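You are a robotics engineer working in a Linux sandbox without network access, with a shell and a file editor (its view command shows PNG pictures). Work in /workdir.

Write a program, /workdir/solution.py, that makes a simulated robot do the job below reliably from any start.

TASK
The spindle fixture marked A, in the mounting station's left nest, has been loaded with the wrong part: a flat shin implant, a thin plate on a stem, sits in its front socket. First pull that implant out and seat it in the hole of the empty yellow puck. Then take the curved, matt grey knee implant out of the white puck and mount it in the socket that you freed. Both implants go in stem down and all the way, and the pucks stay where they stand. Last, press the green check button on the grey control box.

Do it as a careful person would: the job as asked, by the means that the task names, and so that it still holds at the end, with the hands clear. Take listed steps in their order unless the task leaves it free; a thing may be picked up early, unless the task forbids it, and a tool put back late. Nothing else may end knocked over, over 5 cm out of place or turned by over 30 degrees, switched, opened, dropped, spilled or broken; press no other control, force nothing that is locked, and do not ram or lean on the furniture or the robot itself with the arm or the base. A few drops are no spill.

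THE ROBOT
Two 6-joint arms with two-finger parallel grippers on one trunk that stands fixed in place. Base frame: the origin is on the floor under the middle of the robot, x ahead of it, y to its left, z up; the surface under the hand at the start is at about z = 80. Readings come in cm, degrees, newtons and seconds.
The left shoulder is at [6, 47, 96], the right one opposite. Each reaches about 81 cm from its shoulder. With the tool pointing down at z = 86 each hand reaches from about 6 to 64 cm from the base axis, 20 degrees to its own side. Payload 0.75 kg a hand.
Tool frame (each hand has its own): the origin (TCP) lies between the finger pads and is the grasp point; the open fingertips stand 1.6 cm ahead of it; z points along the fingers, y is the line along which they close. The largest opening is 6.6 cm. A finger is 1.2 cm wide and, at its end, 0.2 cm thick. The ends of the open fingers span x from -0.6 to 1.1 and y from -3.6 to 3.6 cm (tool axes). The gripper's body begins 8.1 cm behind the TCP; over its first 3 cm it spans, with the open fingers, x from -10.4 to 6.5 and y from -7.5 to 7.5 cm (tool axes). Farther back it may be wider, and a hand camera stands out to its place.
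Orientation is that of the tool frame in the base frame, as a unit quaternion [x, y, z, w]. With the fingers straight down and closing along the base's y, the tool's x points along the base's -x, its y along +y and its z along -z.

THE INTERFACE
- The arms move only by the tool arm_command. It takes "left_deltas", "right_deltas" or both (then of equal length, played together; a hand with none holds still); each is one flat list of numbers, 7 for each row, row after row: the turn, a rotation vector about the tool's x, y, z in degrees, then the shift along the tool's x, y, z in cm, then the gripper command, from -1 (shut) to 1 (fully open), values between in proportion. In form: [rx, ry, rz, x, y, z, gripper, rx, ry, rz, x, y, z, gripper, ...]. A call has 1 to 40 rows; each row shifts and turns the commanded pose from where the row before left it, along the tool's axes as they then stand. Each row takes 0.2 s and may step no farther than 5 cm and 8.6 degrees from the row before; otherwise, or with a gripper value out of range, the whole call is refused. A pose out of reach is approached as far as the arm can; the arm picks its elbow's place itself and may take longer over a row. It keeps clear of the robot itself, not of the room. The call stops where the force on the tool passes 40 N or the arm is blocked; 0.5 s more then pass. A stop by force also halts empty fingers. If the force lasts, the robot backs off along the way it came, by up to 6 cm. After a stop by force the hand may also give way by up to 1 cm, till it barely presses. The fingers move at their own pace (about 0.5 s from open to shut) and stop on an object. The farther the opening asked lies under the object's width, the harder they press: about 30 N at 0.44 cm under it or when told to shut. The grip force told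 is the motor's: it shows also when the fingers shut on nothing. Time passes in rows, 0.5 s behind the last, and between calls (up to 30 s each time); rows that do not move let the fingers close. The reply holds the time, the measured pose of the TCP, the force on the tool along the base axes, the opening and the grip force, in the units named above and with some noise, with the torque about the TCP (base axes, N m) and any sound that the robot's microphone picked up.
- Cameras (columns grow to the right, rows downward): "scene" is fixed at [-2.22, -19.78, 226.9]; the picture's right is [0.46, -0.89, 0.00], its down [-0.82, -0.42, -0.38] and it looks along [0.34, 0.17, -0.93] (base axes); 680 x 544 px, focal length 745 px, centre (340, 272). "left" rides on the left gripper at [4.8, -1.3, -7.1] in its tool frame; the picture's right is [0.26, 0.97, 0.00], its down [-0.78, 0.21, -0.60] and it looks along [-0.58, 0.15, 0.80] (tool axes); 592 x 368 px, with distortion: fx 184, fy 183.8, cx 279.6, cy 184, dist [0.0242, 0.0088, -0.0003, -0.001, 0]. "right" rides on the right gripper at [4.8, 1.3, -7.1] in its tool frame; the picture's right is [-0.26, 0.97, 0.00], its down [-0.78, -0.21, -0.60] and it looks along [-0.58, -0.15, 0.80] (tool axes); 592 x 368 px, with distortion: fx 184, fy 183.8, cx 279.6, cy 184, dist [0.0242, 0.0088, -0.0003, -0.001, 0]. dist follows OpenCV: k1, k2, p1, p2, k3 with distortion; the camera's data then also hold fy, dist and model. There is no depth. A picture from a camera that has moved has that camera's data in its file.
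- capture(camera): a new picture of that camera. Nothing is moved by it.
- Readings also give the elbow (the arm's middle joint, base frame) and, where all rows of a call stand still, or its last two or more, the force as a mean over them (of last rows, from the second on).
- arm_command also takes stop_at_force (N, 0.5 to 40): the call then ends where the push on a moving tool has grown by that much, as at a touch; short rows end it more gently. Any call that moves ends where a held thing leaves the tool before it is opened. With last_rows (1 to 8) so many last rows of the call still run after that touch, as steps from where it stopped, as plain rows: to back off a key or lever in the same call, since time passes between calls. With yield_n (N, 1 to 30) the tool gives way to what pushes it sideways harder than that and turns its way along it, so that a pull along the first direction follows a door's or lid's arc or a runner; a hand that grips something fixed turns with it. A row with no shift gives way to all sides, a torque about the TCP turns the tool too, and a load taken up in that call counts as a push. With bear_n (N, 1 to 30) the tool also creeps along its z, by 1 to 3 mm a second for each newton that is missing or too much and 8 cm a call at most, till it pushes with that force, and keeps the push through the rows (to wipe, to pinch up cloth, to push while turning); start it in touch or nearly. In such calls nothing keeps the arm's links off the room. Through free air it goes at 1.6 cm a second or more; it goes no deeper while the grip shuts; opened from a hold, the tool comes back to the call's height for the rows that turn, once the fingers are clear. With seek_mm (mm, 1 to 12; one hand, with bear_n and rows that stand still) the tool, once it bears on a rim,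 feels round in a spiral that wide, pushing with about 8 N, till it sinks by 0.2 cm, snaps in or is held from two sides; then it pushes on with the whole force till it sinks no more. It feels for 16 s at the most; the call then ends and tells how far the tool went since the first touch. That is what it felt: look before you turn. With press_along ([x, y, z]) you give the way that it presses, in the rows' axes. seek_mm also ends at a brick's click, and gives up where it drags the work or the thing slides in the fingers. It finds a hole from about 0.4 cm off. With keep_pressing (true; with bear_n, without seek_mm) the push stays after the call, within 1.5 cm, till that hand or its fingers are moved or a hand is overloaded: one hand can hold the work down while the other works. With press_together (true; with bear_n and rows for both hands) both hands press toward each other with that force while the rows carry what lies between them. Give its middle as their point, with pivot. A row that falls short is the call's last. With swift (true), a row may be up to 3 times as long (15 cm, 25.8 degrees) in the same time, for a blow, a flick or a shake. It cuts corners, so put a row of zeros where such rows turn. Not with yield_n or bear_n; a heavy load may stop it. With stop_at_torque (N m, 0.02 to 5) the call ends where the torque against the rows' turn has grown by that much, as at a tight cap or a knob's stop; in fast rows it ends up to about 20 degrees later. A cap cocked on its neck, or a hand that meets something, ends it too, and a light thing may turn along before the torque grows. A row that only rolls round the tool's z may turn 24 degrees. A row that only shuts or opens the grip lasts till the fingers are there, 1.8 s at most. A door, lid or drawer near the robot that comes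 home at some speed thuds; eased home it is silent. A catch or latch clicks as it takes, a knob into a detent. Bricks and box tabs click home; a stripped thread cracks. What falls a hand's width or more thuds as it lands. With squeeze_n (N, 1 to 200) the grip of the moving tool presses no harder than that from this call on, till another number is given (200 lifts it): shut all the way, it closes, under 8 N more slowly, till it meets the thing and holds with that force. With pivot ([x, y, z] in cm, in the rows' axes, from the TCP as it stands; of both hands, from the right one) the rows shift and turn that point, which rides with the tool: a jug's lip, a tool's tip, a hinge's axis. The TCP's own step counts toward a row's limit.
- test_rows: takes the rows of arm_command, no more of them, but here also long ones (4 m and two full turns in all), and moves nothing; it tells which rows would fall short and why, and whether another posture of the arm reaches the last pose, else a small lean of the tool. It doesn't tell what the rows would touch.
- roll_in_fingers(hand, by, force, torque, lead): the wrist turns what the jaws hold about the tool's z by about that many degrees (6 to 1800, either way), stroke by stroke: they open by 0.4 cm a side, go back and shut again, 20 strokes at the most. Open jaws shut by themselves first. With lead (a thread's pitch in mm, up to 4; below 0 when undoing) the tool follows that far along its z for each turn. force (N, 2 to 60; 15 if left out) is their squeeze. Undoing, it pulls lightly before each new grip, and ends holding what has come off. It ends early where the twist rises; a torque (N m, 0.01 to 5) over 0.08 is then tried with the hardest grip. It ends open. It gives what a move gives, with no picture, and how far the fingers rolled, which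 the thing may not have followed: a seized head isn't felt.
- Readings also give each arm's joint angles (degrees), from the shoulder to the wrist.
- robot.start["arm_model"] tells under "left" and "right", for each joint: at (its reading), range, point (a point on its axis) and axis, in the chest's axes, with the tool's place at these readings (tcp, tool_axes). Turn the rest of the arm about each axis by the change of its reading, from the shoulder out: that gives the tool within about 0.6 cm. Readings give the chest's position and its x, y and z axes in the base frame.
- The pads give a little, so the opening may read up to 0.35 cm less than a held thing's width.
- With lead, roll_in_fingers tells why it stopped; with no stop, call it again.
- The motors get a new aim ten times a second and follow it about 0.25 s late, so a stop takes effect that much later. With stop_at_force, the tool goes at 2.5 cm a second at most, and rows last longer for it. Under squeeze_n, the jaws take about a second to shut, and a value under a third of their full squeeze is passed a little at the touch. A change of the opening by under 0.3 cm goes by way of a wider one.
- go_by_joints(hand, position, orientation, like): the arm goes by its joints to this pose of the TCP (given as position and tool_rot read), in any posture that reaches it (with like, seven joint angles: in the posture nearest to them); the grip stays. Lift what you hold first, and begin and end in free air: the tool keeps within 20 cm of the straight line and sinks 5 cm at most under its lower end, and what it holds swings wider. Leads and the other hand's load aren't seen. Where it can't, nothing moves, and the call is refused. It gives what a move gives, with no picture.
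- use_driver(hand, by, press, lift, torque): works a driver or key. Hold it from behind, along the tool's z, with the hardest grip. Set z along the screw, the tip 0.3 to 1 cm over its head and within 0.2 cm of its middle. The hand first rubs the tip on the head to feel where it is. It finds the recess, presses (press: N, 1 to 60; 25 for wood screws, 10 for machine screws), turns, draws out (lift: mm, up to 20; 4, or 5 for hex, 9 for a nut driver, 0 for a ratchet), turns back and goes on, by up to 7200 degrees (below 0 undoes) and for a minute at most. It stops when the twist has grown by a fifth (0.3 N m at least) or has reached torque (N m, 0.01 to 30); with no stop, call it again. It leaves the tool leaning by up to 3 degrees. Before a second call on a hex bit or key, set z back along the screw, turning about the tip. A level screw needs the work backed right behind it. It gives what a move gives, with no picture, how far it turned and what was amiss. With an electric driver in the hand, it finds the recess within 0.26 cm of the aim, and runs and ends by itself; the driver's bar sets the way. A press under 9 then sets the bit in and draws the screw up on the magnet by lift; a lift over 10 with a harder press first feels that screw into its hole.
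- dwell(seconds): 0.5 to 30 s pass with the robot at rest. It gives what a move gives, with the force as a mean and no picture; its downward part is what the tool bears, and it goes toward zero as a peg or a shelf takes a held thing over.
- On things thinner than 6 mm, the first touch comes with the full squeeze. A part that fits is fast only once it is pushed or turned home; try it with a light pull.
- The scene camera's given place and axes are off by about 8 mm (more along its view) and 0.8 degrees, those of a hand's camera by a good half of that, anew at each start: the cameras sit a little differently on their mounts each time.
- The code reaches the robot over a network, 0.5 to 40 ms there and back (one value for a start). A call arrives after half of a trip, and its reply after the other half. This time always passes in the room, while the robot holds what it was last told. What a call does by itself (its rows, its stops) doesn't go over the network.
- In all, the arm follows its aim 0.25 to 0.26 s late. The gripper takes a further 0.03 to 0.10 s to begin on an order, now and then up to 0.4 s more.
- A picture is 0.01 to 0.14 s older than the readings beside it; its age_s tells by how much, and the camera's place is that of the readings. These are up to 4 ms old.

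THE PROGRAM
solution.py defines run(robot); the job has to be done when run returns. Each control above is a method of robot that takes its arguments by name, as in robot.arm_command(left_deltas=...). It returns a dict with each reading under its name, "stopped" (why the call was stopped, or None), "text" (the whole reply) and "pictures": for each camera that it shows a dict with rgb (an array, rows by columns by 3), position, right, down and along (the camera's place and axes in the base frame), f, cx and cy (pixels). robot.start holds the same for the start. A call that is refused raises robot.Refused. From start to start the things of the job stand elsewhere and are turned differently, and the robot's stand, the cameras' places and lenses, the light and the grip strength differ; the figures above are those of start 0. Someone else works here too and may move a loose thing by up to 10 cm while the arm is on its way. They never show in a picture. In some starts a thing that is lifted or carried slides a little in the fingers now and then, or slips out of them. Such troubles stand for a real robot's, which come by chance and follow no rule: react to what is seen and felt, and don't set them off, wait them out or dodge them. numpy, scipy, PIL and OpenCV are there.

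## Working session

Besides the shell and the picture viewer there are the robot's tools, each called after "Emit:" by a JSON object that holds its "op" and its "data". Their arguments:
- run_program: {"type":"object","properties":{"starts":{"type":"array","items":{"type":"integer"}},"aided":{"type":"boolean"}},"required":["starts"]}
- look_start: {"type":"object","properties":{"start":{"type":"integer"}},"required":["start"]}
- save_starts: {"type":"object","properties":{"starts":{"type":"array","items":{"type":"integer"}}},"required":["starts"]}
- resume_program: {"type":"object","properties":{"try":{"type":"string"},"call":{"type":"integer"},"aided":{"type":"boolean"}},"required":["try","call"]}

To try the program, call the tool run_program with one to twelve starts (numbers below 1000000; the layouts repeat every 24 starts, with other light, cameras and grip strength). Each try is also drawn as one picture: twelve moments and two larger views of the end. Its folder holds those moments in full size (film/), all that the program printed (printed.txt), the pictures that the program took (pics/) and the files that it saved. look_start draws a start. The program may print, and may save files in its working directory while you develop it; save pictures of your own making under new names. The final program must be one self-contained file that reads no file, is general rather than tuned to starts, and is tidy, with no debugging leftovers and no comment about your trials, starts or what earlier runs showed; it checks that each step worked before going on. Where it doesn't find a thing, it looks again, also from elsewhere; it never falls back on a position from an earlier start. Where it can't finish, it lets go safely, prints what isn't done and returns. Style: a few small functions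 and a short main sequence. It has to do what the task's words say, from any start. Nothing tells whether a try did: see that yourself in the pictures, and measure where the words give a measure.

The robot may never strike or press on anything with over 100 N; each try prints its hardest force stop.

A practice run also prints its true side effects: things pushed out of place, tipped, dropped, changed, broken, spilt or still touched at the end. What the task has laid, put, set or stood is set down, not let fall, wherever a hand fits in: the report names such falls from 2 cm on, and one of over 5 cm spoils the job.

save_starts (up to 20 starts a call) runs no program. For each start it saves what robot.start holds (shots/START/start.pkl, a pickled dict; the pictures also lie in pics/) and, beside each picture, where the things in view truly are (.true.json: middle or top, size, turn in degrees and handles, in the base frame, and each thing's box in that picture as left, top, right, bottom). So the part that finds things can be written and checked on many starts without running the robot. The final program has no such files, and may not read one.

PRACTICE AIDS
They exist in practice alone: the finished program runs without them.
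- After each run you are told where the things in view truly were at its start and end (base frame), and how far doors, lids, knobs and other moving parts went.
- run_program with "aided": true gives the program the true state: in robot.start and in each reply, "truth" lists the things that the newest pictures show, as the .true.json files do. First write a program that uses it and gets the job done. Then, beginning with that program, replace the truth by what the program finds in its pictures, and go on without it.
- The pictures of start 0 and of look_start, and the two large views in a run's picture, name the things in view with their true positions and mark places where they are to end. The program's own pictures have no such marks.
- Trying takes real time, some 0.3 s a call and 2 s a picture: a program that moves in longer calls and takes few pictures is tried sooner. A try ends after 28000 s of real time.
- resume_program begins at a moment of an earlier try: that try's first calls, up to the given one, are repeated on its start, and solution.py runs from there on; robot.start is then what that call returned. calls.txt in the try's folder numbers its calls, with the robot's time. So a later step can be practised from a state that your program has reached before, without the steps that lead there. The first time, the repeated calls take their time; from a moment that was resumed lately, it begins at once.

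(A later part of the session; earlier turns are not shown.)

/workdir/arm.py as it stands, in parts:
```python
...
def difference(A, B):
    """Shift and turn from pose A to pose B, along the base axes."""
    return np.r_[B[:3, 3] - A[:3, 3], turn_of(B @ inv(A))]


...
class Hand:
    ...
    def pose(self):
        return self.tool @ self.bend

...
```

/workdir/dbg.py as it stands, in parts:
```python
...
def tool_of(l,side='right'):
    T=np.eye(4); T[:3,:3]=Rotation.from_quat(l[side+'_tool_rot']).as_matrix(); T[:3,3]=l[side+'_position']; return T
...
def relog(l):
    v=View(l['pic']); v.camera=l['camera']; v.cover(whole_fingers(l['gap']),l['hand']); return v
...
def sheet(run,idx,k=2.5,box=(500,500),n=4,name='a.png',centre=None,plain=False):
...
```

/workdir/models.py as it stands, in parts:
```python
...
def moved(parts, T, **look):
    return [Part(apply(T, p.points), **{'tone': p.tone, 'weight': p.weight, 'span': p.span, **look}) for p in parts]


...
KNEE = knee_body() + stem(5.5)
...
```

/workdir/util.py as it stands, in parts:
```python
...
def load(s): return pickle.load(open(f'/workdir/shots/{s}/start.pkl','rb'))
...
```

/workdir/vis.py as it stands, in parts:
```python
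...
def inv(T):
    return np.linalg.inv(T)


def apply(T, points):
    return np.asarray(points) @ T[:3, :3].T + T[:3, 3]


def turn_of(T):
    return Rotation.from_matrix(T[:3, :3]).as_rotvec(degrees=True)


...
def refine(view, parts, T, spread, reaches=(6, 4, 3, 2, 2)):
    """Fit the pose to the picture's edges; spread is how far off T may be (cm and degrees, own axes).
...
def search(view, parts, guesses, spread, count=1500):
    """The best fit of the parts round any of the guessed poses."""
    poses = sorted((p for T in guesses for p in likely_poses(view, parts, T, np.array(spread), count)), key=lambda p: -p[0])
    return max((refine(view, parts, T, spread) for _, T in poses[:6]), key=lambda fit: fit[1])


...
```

```bash
cd /workdir && cat runs/030_start24/dev.txt | cut -c1-200
```

```text
MEASURE knee implant [ 0.02 -0.09 -0.38] [-1.1 59.3  2.3] tip [-6.14 -0.25  0.68] 0.66 5.85
  fit 4 knee implant [ 56.53 -24.55 110.29] [-6.4 58.7 11.2] 0.66
REGRIP 59.25155521773117
  fit 7 handed [ 40.72  -5.89 104.61] [-24.9  25.1  79.9] 0.84
  fit 8 handed [ 40.63  -6.39 104.6 ] [-27.7  28.4  77.9] 0.79
approach 6 # 16 t 126.1 [ 41.7   0.9 103.7] [ 0.02  0.52  0.41  4.71 -0.45  1.37] F [-12   8   4] gap 6.62 q [  35   38   90  119   82 -139]
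  fit 9 handed [ 40.7   -6.03 104.59] [-24.4  25.5  79.7] 0.8
approach 3.2 # 18 t 128.3 [ 41.3  -2.2 104.1] [ 0.08 -0.4  -0.51 -3.83 -0.46 -1.07] F [-12  10   4] gap 6.62 q [  39   42   83  123   83 -139]
  fit 10 handed [ 40.7   -5.99 104.68] [-24.7  25.4  79.7] 0.81
approach 3.2 # 20 t 130.8 [ 41.1  -1.7 104.4] [-0.13  0.03 -0.3  -0.24  0.34 -0.27] F [ 13 -11  -8] gap 6.62 q [  38   39   86  121   80 -137]
  fit 11 handed [ 40.69  -6.21 104.75] [-25.4  26.   79.5] 0.77
approach 3.2 # 22 t 132.8 [ 41.3  -1.8 104.6] [ 0.09  0.17 -0.08  1.02  0.3   0.32] F [ 0  0 -8] gap 6.62 q [  38   39   85  121   79 -137]
  fit 12 handed [ 40.65  -5.98 104.59] [-24.7  25.8  79.8] 0.78
approach 1.5 # 24 t 135.4 [ 41.   -3.5 105.5] [ 0.03 -0.14  0.33 -0.59 -0.39 -0.22] F [-11  12   3] gap 6.62 q [  40   40   82  122   77 -136]
  fit 13 handed [ 40.68  -6.08 104.67] [-25.   25.7  79.6] 0.76
approach 1.5 # 26 t 137.7 [ 41.   -3.4 105. ] [ 0.04  0.07 -0.16  0.35  0.16  0.29] F [ 11 -10  -6] gap 6.62 q [  40   40   83  122   77 -136]
  fit 14 handed [ 40.69  -5.98 104.61] [-24.9  25.3  79.3] 0.73
approach 0 # 28 t 140.2 [ 40.9  -5.  105.7] [ 0.06 -0.23  0.12 -0.28  0.25  0.59] F [-12  11   4] gap 6.62 q [  42   41   80  122   75 -135]
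  fit 15 handed [ 40.66  -5.95 104.53] [-24.6  25.5  79.9] 0.76
approach 0 # 30 t 142.3 [ 40.8  -4.8 105.4] [ 0.   -0.09 -0.09 -0.03 -0.22 -0.43] F [ 2 -3  4] gap 6.62 q [  41   41   80  122   75 -135]
stem gripped # 31 t 144.9 [ 40.8  -4.7 105.3]  F [ 2 -4  4] gap 1.14 q [  41   41   80  121   75 -135]
  fit 16 handed [ 40.36  -2.56 103.52] [-27.6  21.1  77.4] 0.53
approach 6 # 35 t 154.0 [ 36.3  -7.3 114.4] [-2.48 -2.38  0.67  5.75  8.08  5.17] F [-13 -11  -9] gap 6.63 q [ 41   8  75  28  69 -52]
  fit 17 handed [ 40.31  -1.95 102.89] [-22.7  19.1  75.7] 0.54
approach 6 # 37 t 156.7 [ 38.5  -5.1 113.7] [-0.27 -0.02  0.73 -5.16  0.08  2.73] F [-11 -15  -8] gap 6.63 q [ 46  12  67  14  67 -44]
  fit 18 handed [ 40.58  -0.91 102.79] [-18.6  15.8  76.7] 0.63
approach 3.2 # 39 t 159.0 [ 39.5  -3.4 110.8] [-0.12 -0.51  0.1  -5.03  0.17 -1.53] F [3 2 7] gap 6.63 q [ 46  13  75  17  55 -43]
  fit 19 handed [ 40.39  -1.51 103.01] [-20.3  18.5  78. ] 0.56
approach 3.2 # 41 t 161.5 [ 39.6  -2.6 110.6] [ 0.01  0.5  -0.4   2.59 -1.39 -1.58] F [15 15  6] gap 6.63 q [ 45  12  78  24  50 -49]
  fit 20 handed [ 40.21  -1.97 103.04] [-21.1  20.5  77.2] 0.56
approach 3.2 # 43 t 164.2 [ 39.5  -3.1 111.2] [-0.    0.26  0.1   2.31 -1.    1.47] F [-14 -12  -8] gap 6.63 q [ 45  13  74  23  56 -49]
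  fit 21 handed [ 40.32  -1.7  102.44] [-25.3  26.3  78.2] 0.56
approach 3.2 # 45 t 166.2 [ 39.6  -3.4 111.2] [-0.39 -1.23  0.62  5.91 -2.27 -1.3 ] F [-13 -14 -10] gap 6.63 q [ 45  14  72  20  59 -46]
  fit 22 handed [ 39.94  -2.56 103.14] [-22.2  22.1  77.4] 0.53
approach 1.5 # 47 t 168.2 [ 39.9  -1.2 109.3] [ 0.25  1.38 -0.61 -4.56  1.52  1.92] F [-14 -16 -10] gap 6.63 q [ 47  22  60  16  67 -42]
  fit 23 handed [ 39.57  -4.04 103.71] [-28.9  30.9  78.2] 0.71
approach 1.5 # 49 t 170.6 [ 39.6  -2.5 109.7] [ 0.09  0.41 -0.73  9.36 -2.88 -2.31] F [15 17  7] gap 6.63 q [ 46  16  70  18  59 -44]
  fit 24 handed [ 39.4   -3.85 103.75] [-28.1  31.3  77.1] 0.65
approach 1.5 # 51 t 173.5 [ 39.5  -2.8 110.6] [ 0.02 -0.03  0.12  0.39 -0.37  2.81] F [-15 -19 -12] gap 6.63 q [ 47  23  55  13  76 -41]
  fit 25 handed [ 39.44  -4.01 103.68] [-28.8  31.2  78.9] 0.73
approach 0 # 53 t 175.8 [ 39.5  -2.2 109. ] [-0.07 -0.03 -0.05 -0.24  0.04 -1.84] F [2 1 8] gap 6.63 q [ 48  24  57  11  74 -38]
MEASURE knee implant [ 0.05 -0.04  0.09] [-1.1 -0.5  0.8] tip [ 0.11 -0.12  0.11] 0.79 5.6
  fit 29 knee implant [ 62.72 -23.58 109.56] [-0.9 -0.6 10.5] 0.79
  fit 30 fixture [ 68.83 -17.45 105.42] [-0.1 -0.1  0.1] 0.69
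  fit 31 fixture [ 68.77 -17.35 105.39] [ 0.1 -0.1 -0.1] 0.69
put [ 0.   -0.35  1.5 ] tip [ 0.12 -0.17  1.33] [-12.1   0.6   1. ] # 70 t 206.9 [ 66.8 -16.7 111.9]  F [-16 -12  -7] gap 5.6 q [ 34  32  57 -53  34  39]
  fit 32 fixture [ 68.74 -17.33 105.34] [-0.1 -0.1 -0. ] 0.68
put [ 0.   -0.35  0.6 ] tip [ 0.02 -0.42  0.28] [-11.9   0.6  -0. ] # 72 t 209.2 [ 66.7 -16.9 110.8]  F [21 13  0] gap 5.6 q [ 34  32  60 -57  33  43]
  fit 33 fixture [ 68.76 -17.41 105.37] [ 0.  -0.1 -0.2] 0.71
put [ 0.    0.55 -0.6 ] tip [ 0.1  -0.   -0.39] [-12.5  -0.2  -0.7] # 75 t 213.3 [ 66.6 -16.5 110.1]  F [-18 -17  -6] gap 5.6 q [ 35  32  60 -61  33  47]
  fit 34 fixture [ 68.8  -17.35 105.38] [ 0.1  0.  -0.2] 0.68
put [-0.  -0.  -0.9] tip [ 0.08 -0.07 -1.62] [ 0.1  0.2 -1. ] # 77 t 217.6 [ 66.9 -17.6 109.1]  F [23 16 -1] gap 5.6 q [ 32  30  65 -57  26  55]
  fit 35 fixture [ 68.84 -17.38 105.41] [ 0.1 -0.1 -0.2] 0.72
put [-0.  -0.  -2.8] tip [ 0.11 -0.   -2.42] [ 0.1 -0.4 -0.3] # 79 t 219.6 [ 66.9 -17.6 108.2]  F [20 15  0] gap 5.6 q [ 32  30  67 -60  24  59]
SEEN knee implant [ 0.02 -0.03  0.12 -0.32  0.74 11.02] 0.9
  fit 35 knee implant [ 68.83 -17.37 102.88] [-0.3  0.7 11. ] 0.9
SEEN knee implant [ 0.02  0.01  0.07 -0.14 -0.41  9.85] 0.85
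  fit 36 knee implant [ 68.79 -17.51 102.88] [-0.3 -0.2  9.9] 0.85
```

```bash
cd /workdir && python - <<'E'
from dbg import *
sheet('030_start24',[7,8,12,15,16,17,18,20,22,23,25,29],k=2.2,box=(480,480),n=4,centre=[1,0,3])
E
```

```text
(no output)
```

View /workdir/mine/a.png

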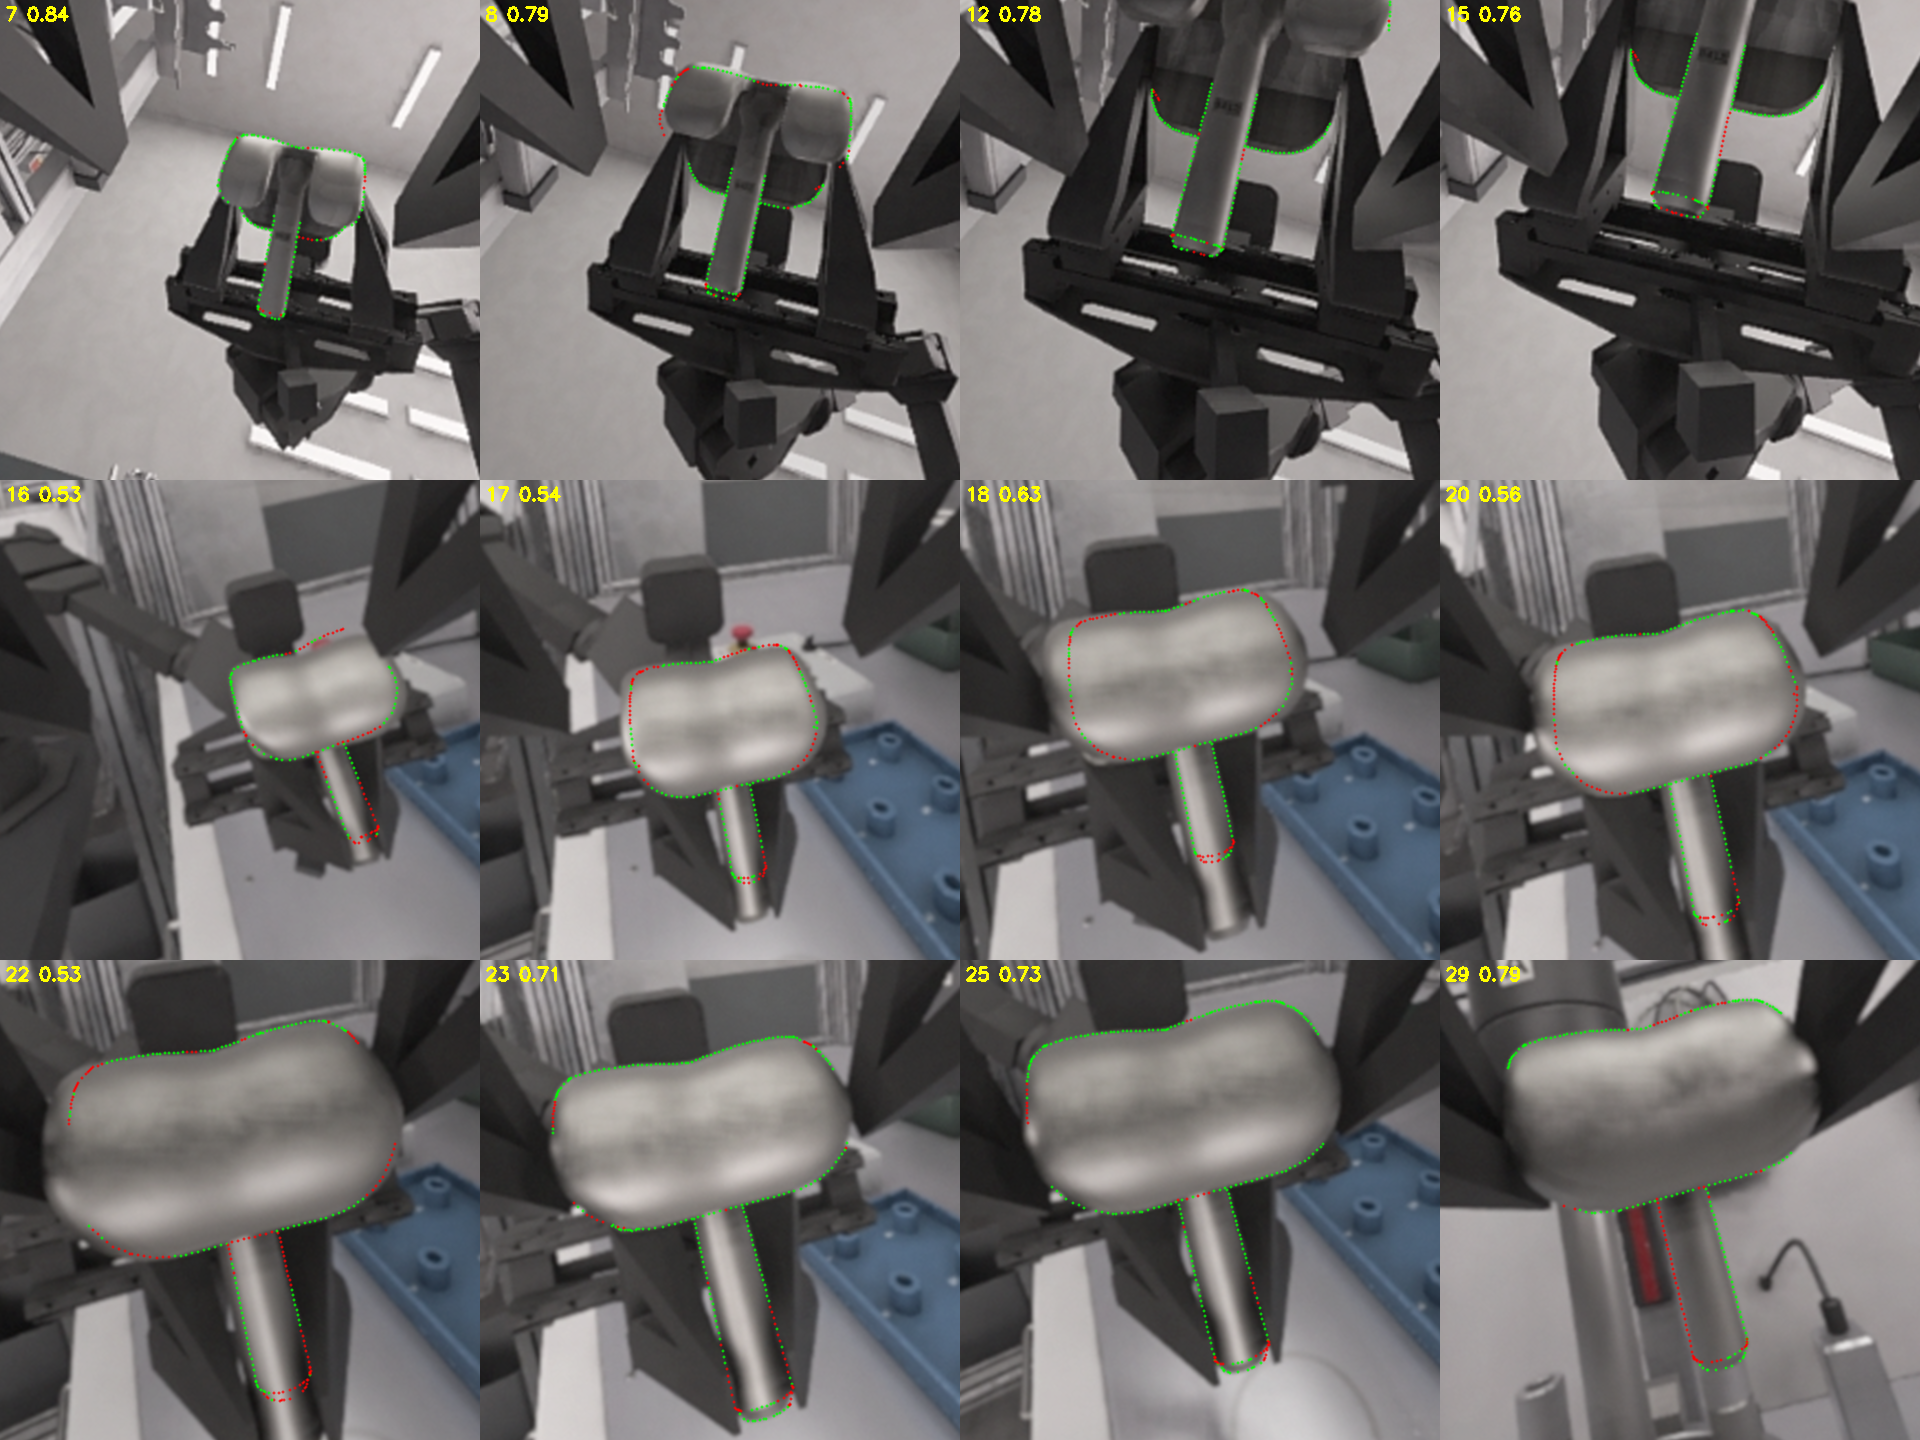

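```bash
cd /workdir && cat > hv.py <<'E'
from dbg import *
import sys
def rows(run):
    L=pickle.load(open(f'/workdir/runs/{run}/log.pkl','rb')); out=[]
    for i,l in enumerate(L):
        if 'hand' not in l: continue
        t=[t for t in (l['truth'] or []) if t['name']=='matt knee implant']
        tool=tool_of(l['last'],l['cam']); b=turn_of(l['hand']@inv(tool))
        if l['hand'][0,3]<48 and l['hand'][2,3]>99 and abs(l['hand'][1,3])<20 and t:
            f=l['fits'][-1] if l['fits'] else None
            print(i,l['cam'],'bend',b.round(1),'true',t[0]['centre'],t[0]['yaw']+90,t[0]['tilt'],*(('est',apply(f[1],[0,0,3.9]).round(1),np.degrees(np.arctan2(-f[1][0,1],f[1][1,1])).round(),np.degrees(np.arccos(f[1][2,2])).round(),round(f[2],2)) if f else ()))
if __name__=='__main__': rows(sys.argv[1])
E
python hv.py 030_start24; python - <<'E'
from dbg import *
sheet('030_start24',[5,6,7,16],k=1.5,box=None,n=2,plain=True)
E
```

```text
5 right bend [ 5.1  4.4 -3.6] true [41.3, -16.5, 104.9] 50.0 98
6 right bend [ 4.6  4.4 -2.3] true [40.6, -3.5, 107.9] 82.0 33
7 left bend [0.6 2.8 2.1] true [40.6, -3.5, 108.0] 82.0 33 est [ 40.9  -3.8 107.9] 83.0 32.0 0.84
8 left bend [1.  3.1 1.7] true [40.6, -3.4, 108.1] 82.0 33 est [ 40.8  -4.1 107.7] 82.0 37.0 0.79
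9 left bend [1.2 3.4 1.6] true [40.7, -3.4, 108.1] 82.0 32 est [ 40.9  -3.9 107.9] 82.0 32.0 0.8
10 left bend [0.9 3.1 1.9] true [40.7, -3.4, 108.1] 82.0 32 est [ 40.9  -3.9 108. ] 83.0 33.0 0.81
11 left bend [1.  3.2 1.9] true [40.7, -3.4, 108.1] 82.0 32 est [ 40.9  -4.1 108. ] 83.0 33.0 0.77
12 left bend [1.  3.4 1.7] true [40.7, -3.4, 108.0] 82.0 33 est [ 40.8  -3.9 107.9] 83.0 33.0 0.78
13 left bend [0.9 3.2 1.8] true [40.7, -3.3, 108.0] 82.0 33 est [ 40.9  -4.  107.9] 83.0 33.0 0.76
14 left bend [0.8 3.2 1.9] true [40.7, -3.3, 108.0] 82.0 33 est [ 40.9  -3.9 107.9] 82.0 33.0 0.73
15 left bend [0.9 3.3 1.8] true [40.7, -3.3, 108.0] 82.0 33 est [ 40.8  -3.9 107.8] 83.0 33.0 0.76
16 right bend [ 4.   5.1 -2.1] true [40.7, -3.0, 107.2] 81.0 40 est [ 40.3  -0.5 106.8] 82.0 32.0 0.53
17 right bend [ 4.1  5.2 -2.2] true [40.7, -3.0, 107.2] 81.0 40 est [ 40.4  -0.1 106.4] 79.0 27.0 0.54
18 right bend [ 4.1  5.4 -2.6] true [40.7, -3.0, 107.1] 81.0 40 est [ 40.6   0.6 106.4] 79.0 23.0 0.63
19 right bend [ 4.2  5.5 -2.6] true [40.7, -3.0, 107.1] 81.0 40 est [ 40.5   0.2 106.5] 80.0 25.0 0.56
20 right bend [ 4.1  5.4 -2.4] true [40.7, -3.0, 107.1] 81.0 40 est [ 40.4  -0.2 106.5] 79.0 27.0 0.56
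21 right bend [ 4.1  5.4 -2.5] true [40.7, -3.0, 107.0] 81.0 40 est [ 40.5   0.4 105.7] 81.0 34.0 0.56
22 right bend [ 3.7  5.3 -2.5] true [40.7, -3.0, 107.0] 81.0 40 est [ 40.1  -0.7 106.6] 80.0 29.0 0.53
23 right bend [ 3.9  5.4 -2.7] true [40.7, -3.0, 107.0] 81.0 40 est [ 39.8  -1.6 106.7] 82.0 39.0 0.71
24 right bend [ 4.   5.2 -2.3] true [40.7, -3.0, 106.9] 81.0 40 est [ 39.7  -1.4 106.8] 81.0 39.0 0.65
25 right bend [ 3.7  5.2 -2.4] true [40.7, -3.0, 106.9] 81.0 40 est [ 39.7  -1.6 106.7] 83.0 39.0 0.73
```

View /workdir/mine/a.png

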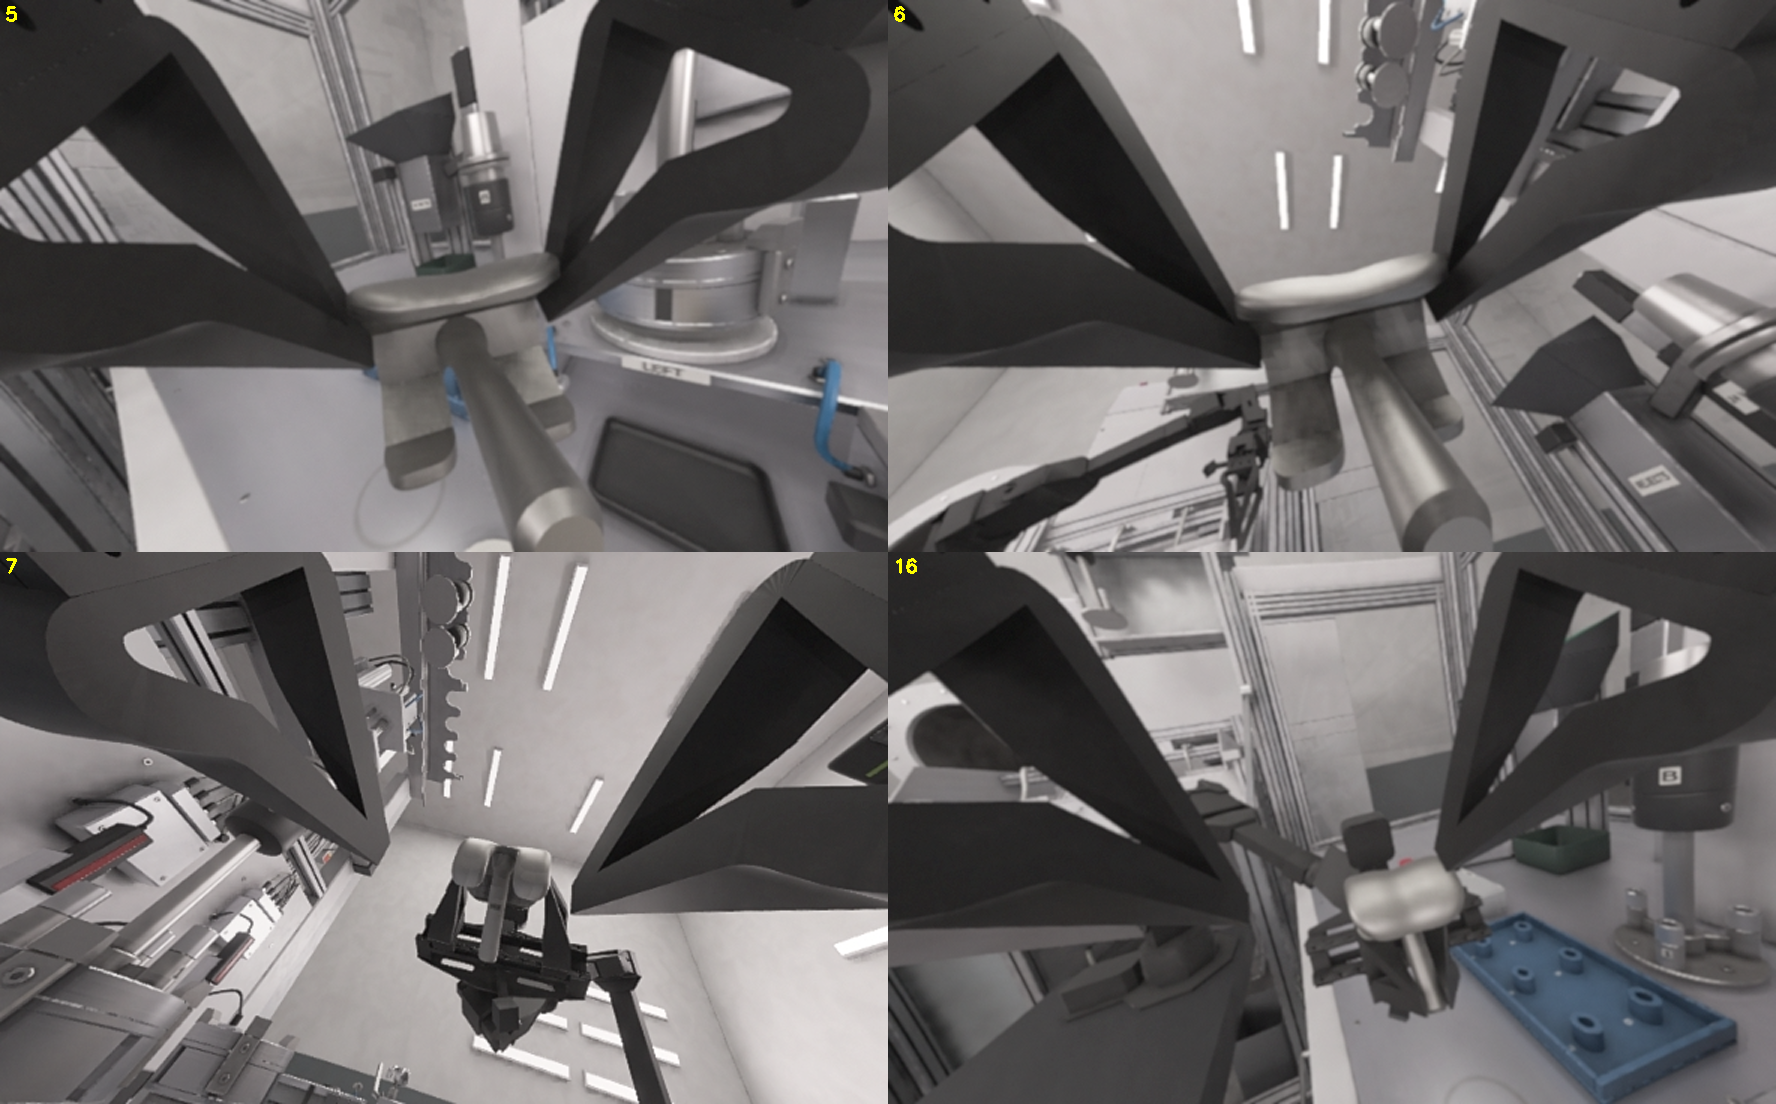

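```bash
cd /workdir && cat > hv2.py <<'E'
from dbg import *
import time
L=pickle.load(open('/workdir/runs/030_start24/log.pkl','rb'))
f=L[4]['fits'][-1][1]; held=inv(L[4]['hand'])@f; place=L[6]['hand']@held
fin=L[25]['fits'][-1][1]
print('place',place[:3,3],difference(place,fin) if 0 else '',(inv(place)@fin)[:3,3],turn_of(inv(place)@fin))
C=pose([0,0,4.5])
bright=moved(KNEE,inv(C),tone=1); bright[-1].tone=1
plain=moved(KNEE,inv(C))
for name,parts,sp in (('plain',plain,[0.8,0.8,0.8,2,4,2]),('bright',bright,[0.8,0.8,0.8,2,4,2]),('bright2',bright,[1,1,1,1.5,4,1.5])):
  print(name)
  for i in range(16,26):
    v=relog(L[i]); t0=time.time()
    T,sh=search(v,parts,[place@C],sp,30000); d=inv(fin@C)@T
    T2,sh2=refine(v,parts,fin@C,[0.5,0.5,0.5,1,2,1]); d2=inv(fin@C)@T2
    print('  ',i,d[:3,3],turn_of(d).round(1),round(sh,2),'|',d2[:3,3],turn_of(d2).round(1),round(sh2,2),round(time.time()-t0,1))
E
python hv2.py
```

```text
place [ 39.66  -4.22 104.11]  [ 0.35  0.27 -0.3 ] [ 1.48 12.26  0.84]
plain
   16 [-0.18 -0.35  0.47] [-2.5 -2.6 -3.8] 0.54 | [ 0.95 -0.05  0.15] [ 0.5 -0.2  0.2] 0.43 1.8
   17 [-0.05 -0.17  0.33] [-0.4 -2.  -1. ] 0.64 | [-0.2  -0.13  0.27] [-0.3 -0.  -0.1] 0.73 1.0
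   18 [-0.19 -0.12  0.2 ] [-0.7 -0.3 -1.2] 0.66 | [-0.17 -0.12  0.2 ] [-0.5 -0.  -0.4] 0.67 1.2
   19 [-0.32 -0.1   0.02] [-1.4 -4.9  1.5] 0.59 | [-0.13 -0.14  0.16] [-0.3 -0.1 -0.4] 0.66 0.9
   20 [ 0.   -0.18  0.22] [-0.3 -1.9 -0.8] 0.66 | [-0.16 -0.15  0.13] [-0.4 -0.  -0.3] 0.72 1.3
   21 [-0.11 -0.15  0.12] [-0.1 -0.1 -0.2] 0.73 | [-0.11 -0.15  0.12] [-0.1  0.   0.1] 0.72 1.0
   22 [-0.21 -0.06 -0.01] [-0.3 -5.3 -0.2] 0.55 | [-0.06 -0.07  0.08] [ 0.   0.1 -0.2] 0.65 1.4
   23 [-0.04 -0.13  0.02] [-0.3 -0.1  0.2] 0.72 | [-0.03 -0.13  0.02] [-0.2 -0.  -0. ] 0.72 1.2
   24 [0.05 0.   0.16] [ 0.5 -0.4  0.3] 0.67 | [0.05 0.   0.16] [ 0.5 -0.3  0.1] 0.67 1.0
   25 [-0.08  0.01 -0.06] [-0.2 -3.9  0.8] 0.64 | [-0.  0. -0.] [-0.1  0.1  0.2] 0.74 1.0
bright
   16 [-0.23 -0.36  0.47] [-2.5 -3.7 -4. ] 0.47 | [ 0.96 -0.05  0.14] [ 0.5 -0.2  0.2] 0.35 1.0
   17 [ 0.22 -0.37  0.7 ] [ -1.8 -11.8  -3.7] 0.41 | [-0.24 -0.12  0.27] [-0.3  0.  -0.2] 0.42 1.0
   18 [-0.35  0.42  0.21] [-1.1 -0.9 -1.5] 0.42 | [-0.17 -0.13  0.19] [-0.2 -0.  -0.4] 0.42 1.3
   19 [-0.15 -0.14  0.14] [-0.1 -0.1 -0.8] 0.54 | [-0.15 -0.13  0.14] [-0.2  0.1 -0.4] 0.53 1.1
   20 [-0.3   0.35  0.06] [-0.1 -5.  -2. ] 0.4 | [-0.18 -0.15  0.13] [-0.4  0.1 -0.3] 0.47 1.0
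   21 [ 0.53 -0.19  0.58] [ -4.2 -13.5  -3. ] 0.41 | [-0.14 -0.15  0.11] [-0.2  0.1 -0.1] 0.41 1.0
   22 [ 0.31 -0.27  0.52] [  0.2 -11.8  -4.7] 0.43 | [-0.19 -0.05  0.02] [ 0.   1.5 -0.5] 0.47 1.0
   23 [ 0.38 -0.23  0.24] [ 0.1 -4.  -0.7] 0.43 | [-0.04 -0.13  0.01] [ 0.   0.1 -0.2] 0.5 1.0
   24 [ 0.24 -0.14  0.68] [ -1.  -14.9  -2.8] 0.54 | [-0.26 -0.04  0.08] [ 0.4  2.2 -0.1] 0.48 1.3
   25 [ 0.79 -0.16  0.42] [ -1.8 -10.6  -4.8] 0.41 | [-0.13  0.01 -0.06] [ 0.3  1.4 -0.1] 0.44 1.0
bright2
   16 [ 0.91 -0.41  0.92] [ -4.4 -12.   -3.9] 0.49 | [ 0.96 -0.05  0.14] [ 0.5 -0.2  0.2] 0.35 1.0
   17 [ 0.71 -0.38  0.95] [ -2.7 -21.6   0.9] 0.45 | [-0.24 -0.12  0.27] [-0.3  0.  -0.2] 0.42 1.0
   18 [ 1.09 -0.37  0.87] [ -2.9 -11.2  -3. ] 0.47 | [-0.17 -0.13  0.19] [-0.2 -0.  -0.4] 0.42 1.3
   19 [ 0.33 -0.4   0.4 ] [-0.7 -3.8 -1.4] 0.45 | [-0.15 -0.13  0.14] [-0.2  0.1 -0.4] 0.53 1.0
   20 [ 1.15 -0.48  0.75] [  0.2 -11.9  -3.8] 0.53 | [-0.18 -0.15  0.13] [-0.4  0.1 -0.3] 0.47 1.0
   21 [ 0.94 -0.35  0.66] [ -1.6 -10.8  -4.6] 0.46 | [-0.14 -0.15  0.11] [-0.2  0.1 -0.1] 0.41 1.0
   22 [ 0.76 -0.22  0.46] [-0.8 -9.9 -3.8] 0.49 | [-0.19 -0.05  0.02] [ 0.   1.5 -0.5] 0.47 1.5
   23 [ 1.17 -0.44  0.63] [ -1.8 -18.5   1. ] 0.52 | [-0.04 -0.13  0.01] [ 0.   0.1 -0.2] 0.5 1.3
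   24 [ 0.93 -0.18  0.49] [ -1.  -11.3  -4.1] 0.59 | [-0.26 -0.04  0.08] [ 0.4  2.2 -0.1] 0.48 1.0
   25 [ 0.9  -0.24  0.38] [ -1.1 -11.3  -0.1] 0.42 | [-0.13  0.01 -0.06] [ 0.3  1.4 -0.1] 0.44 1.0
```

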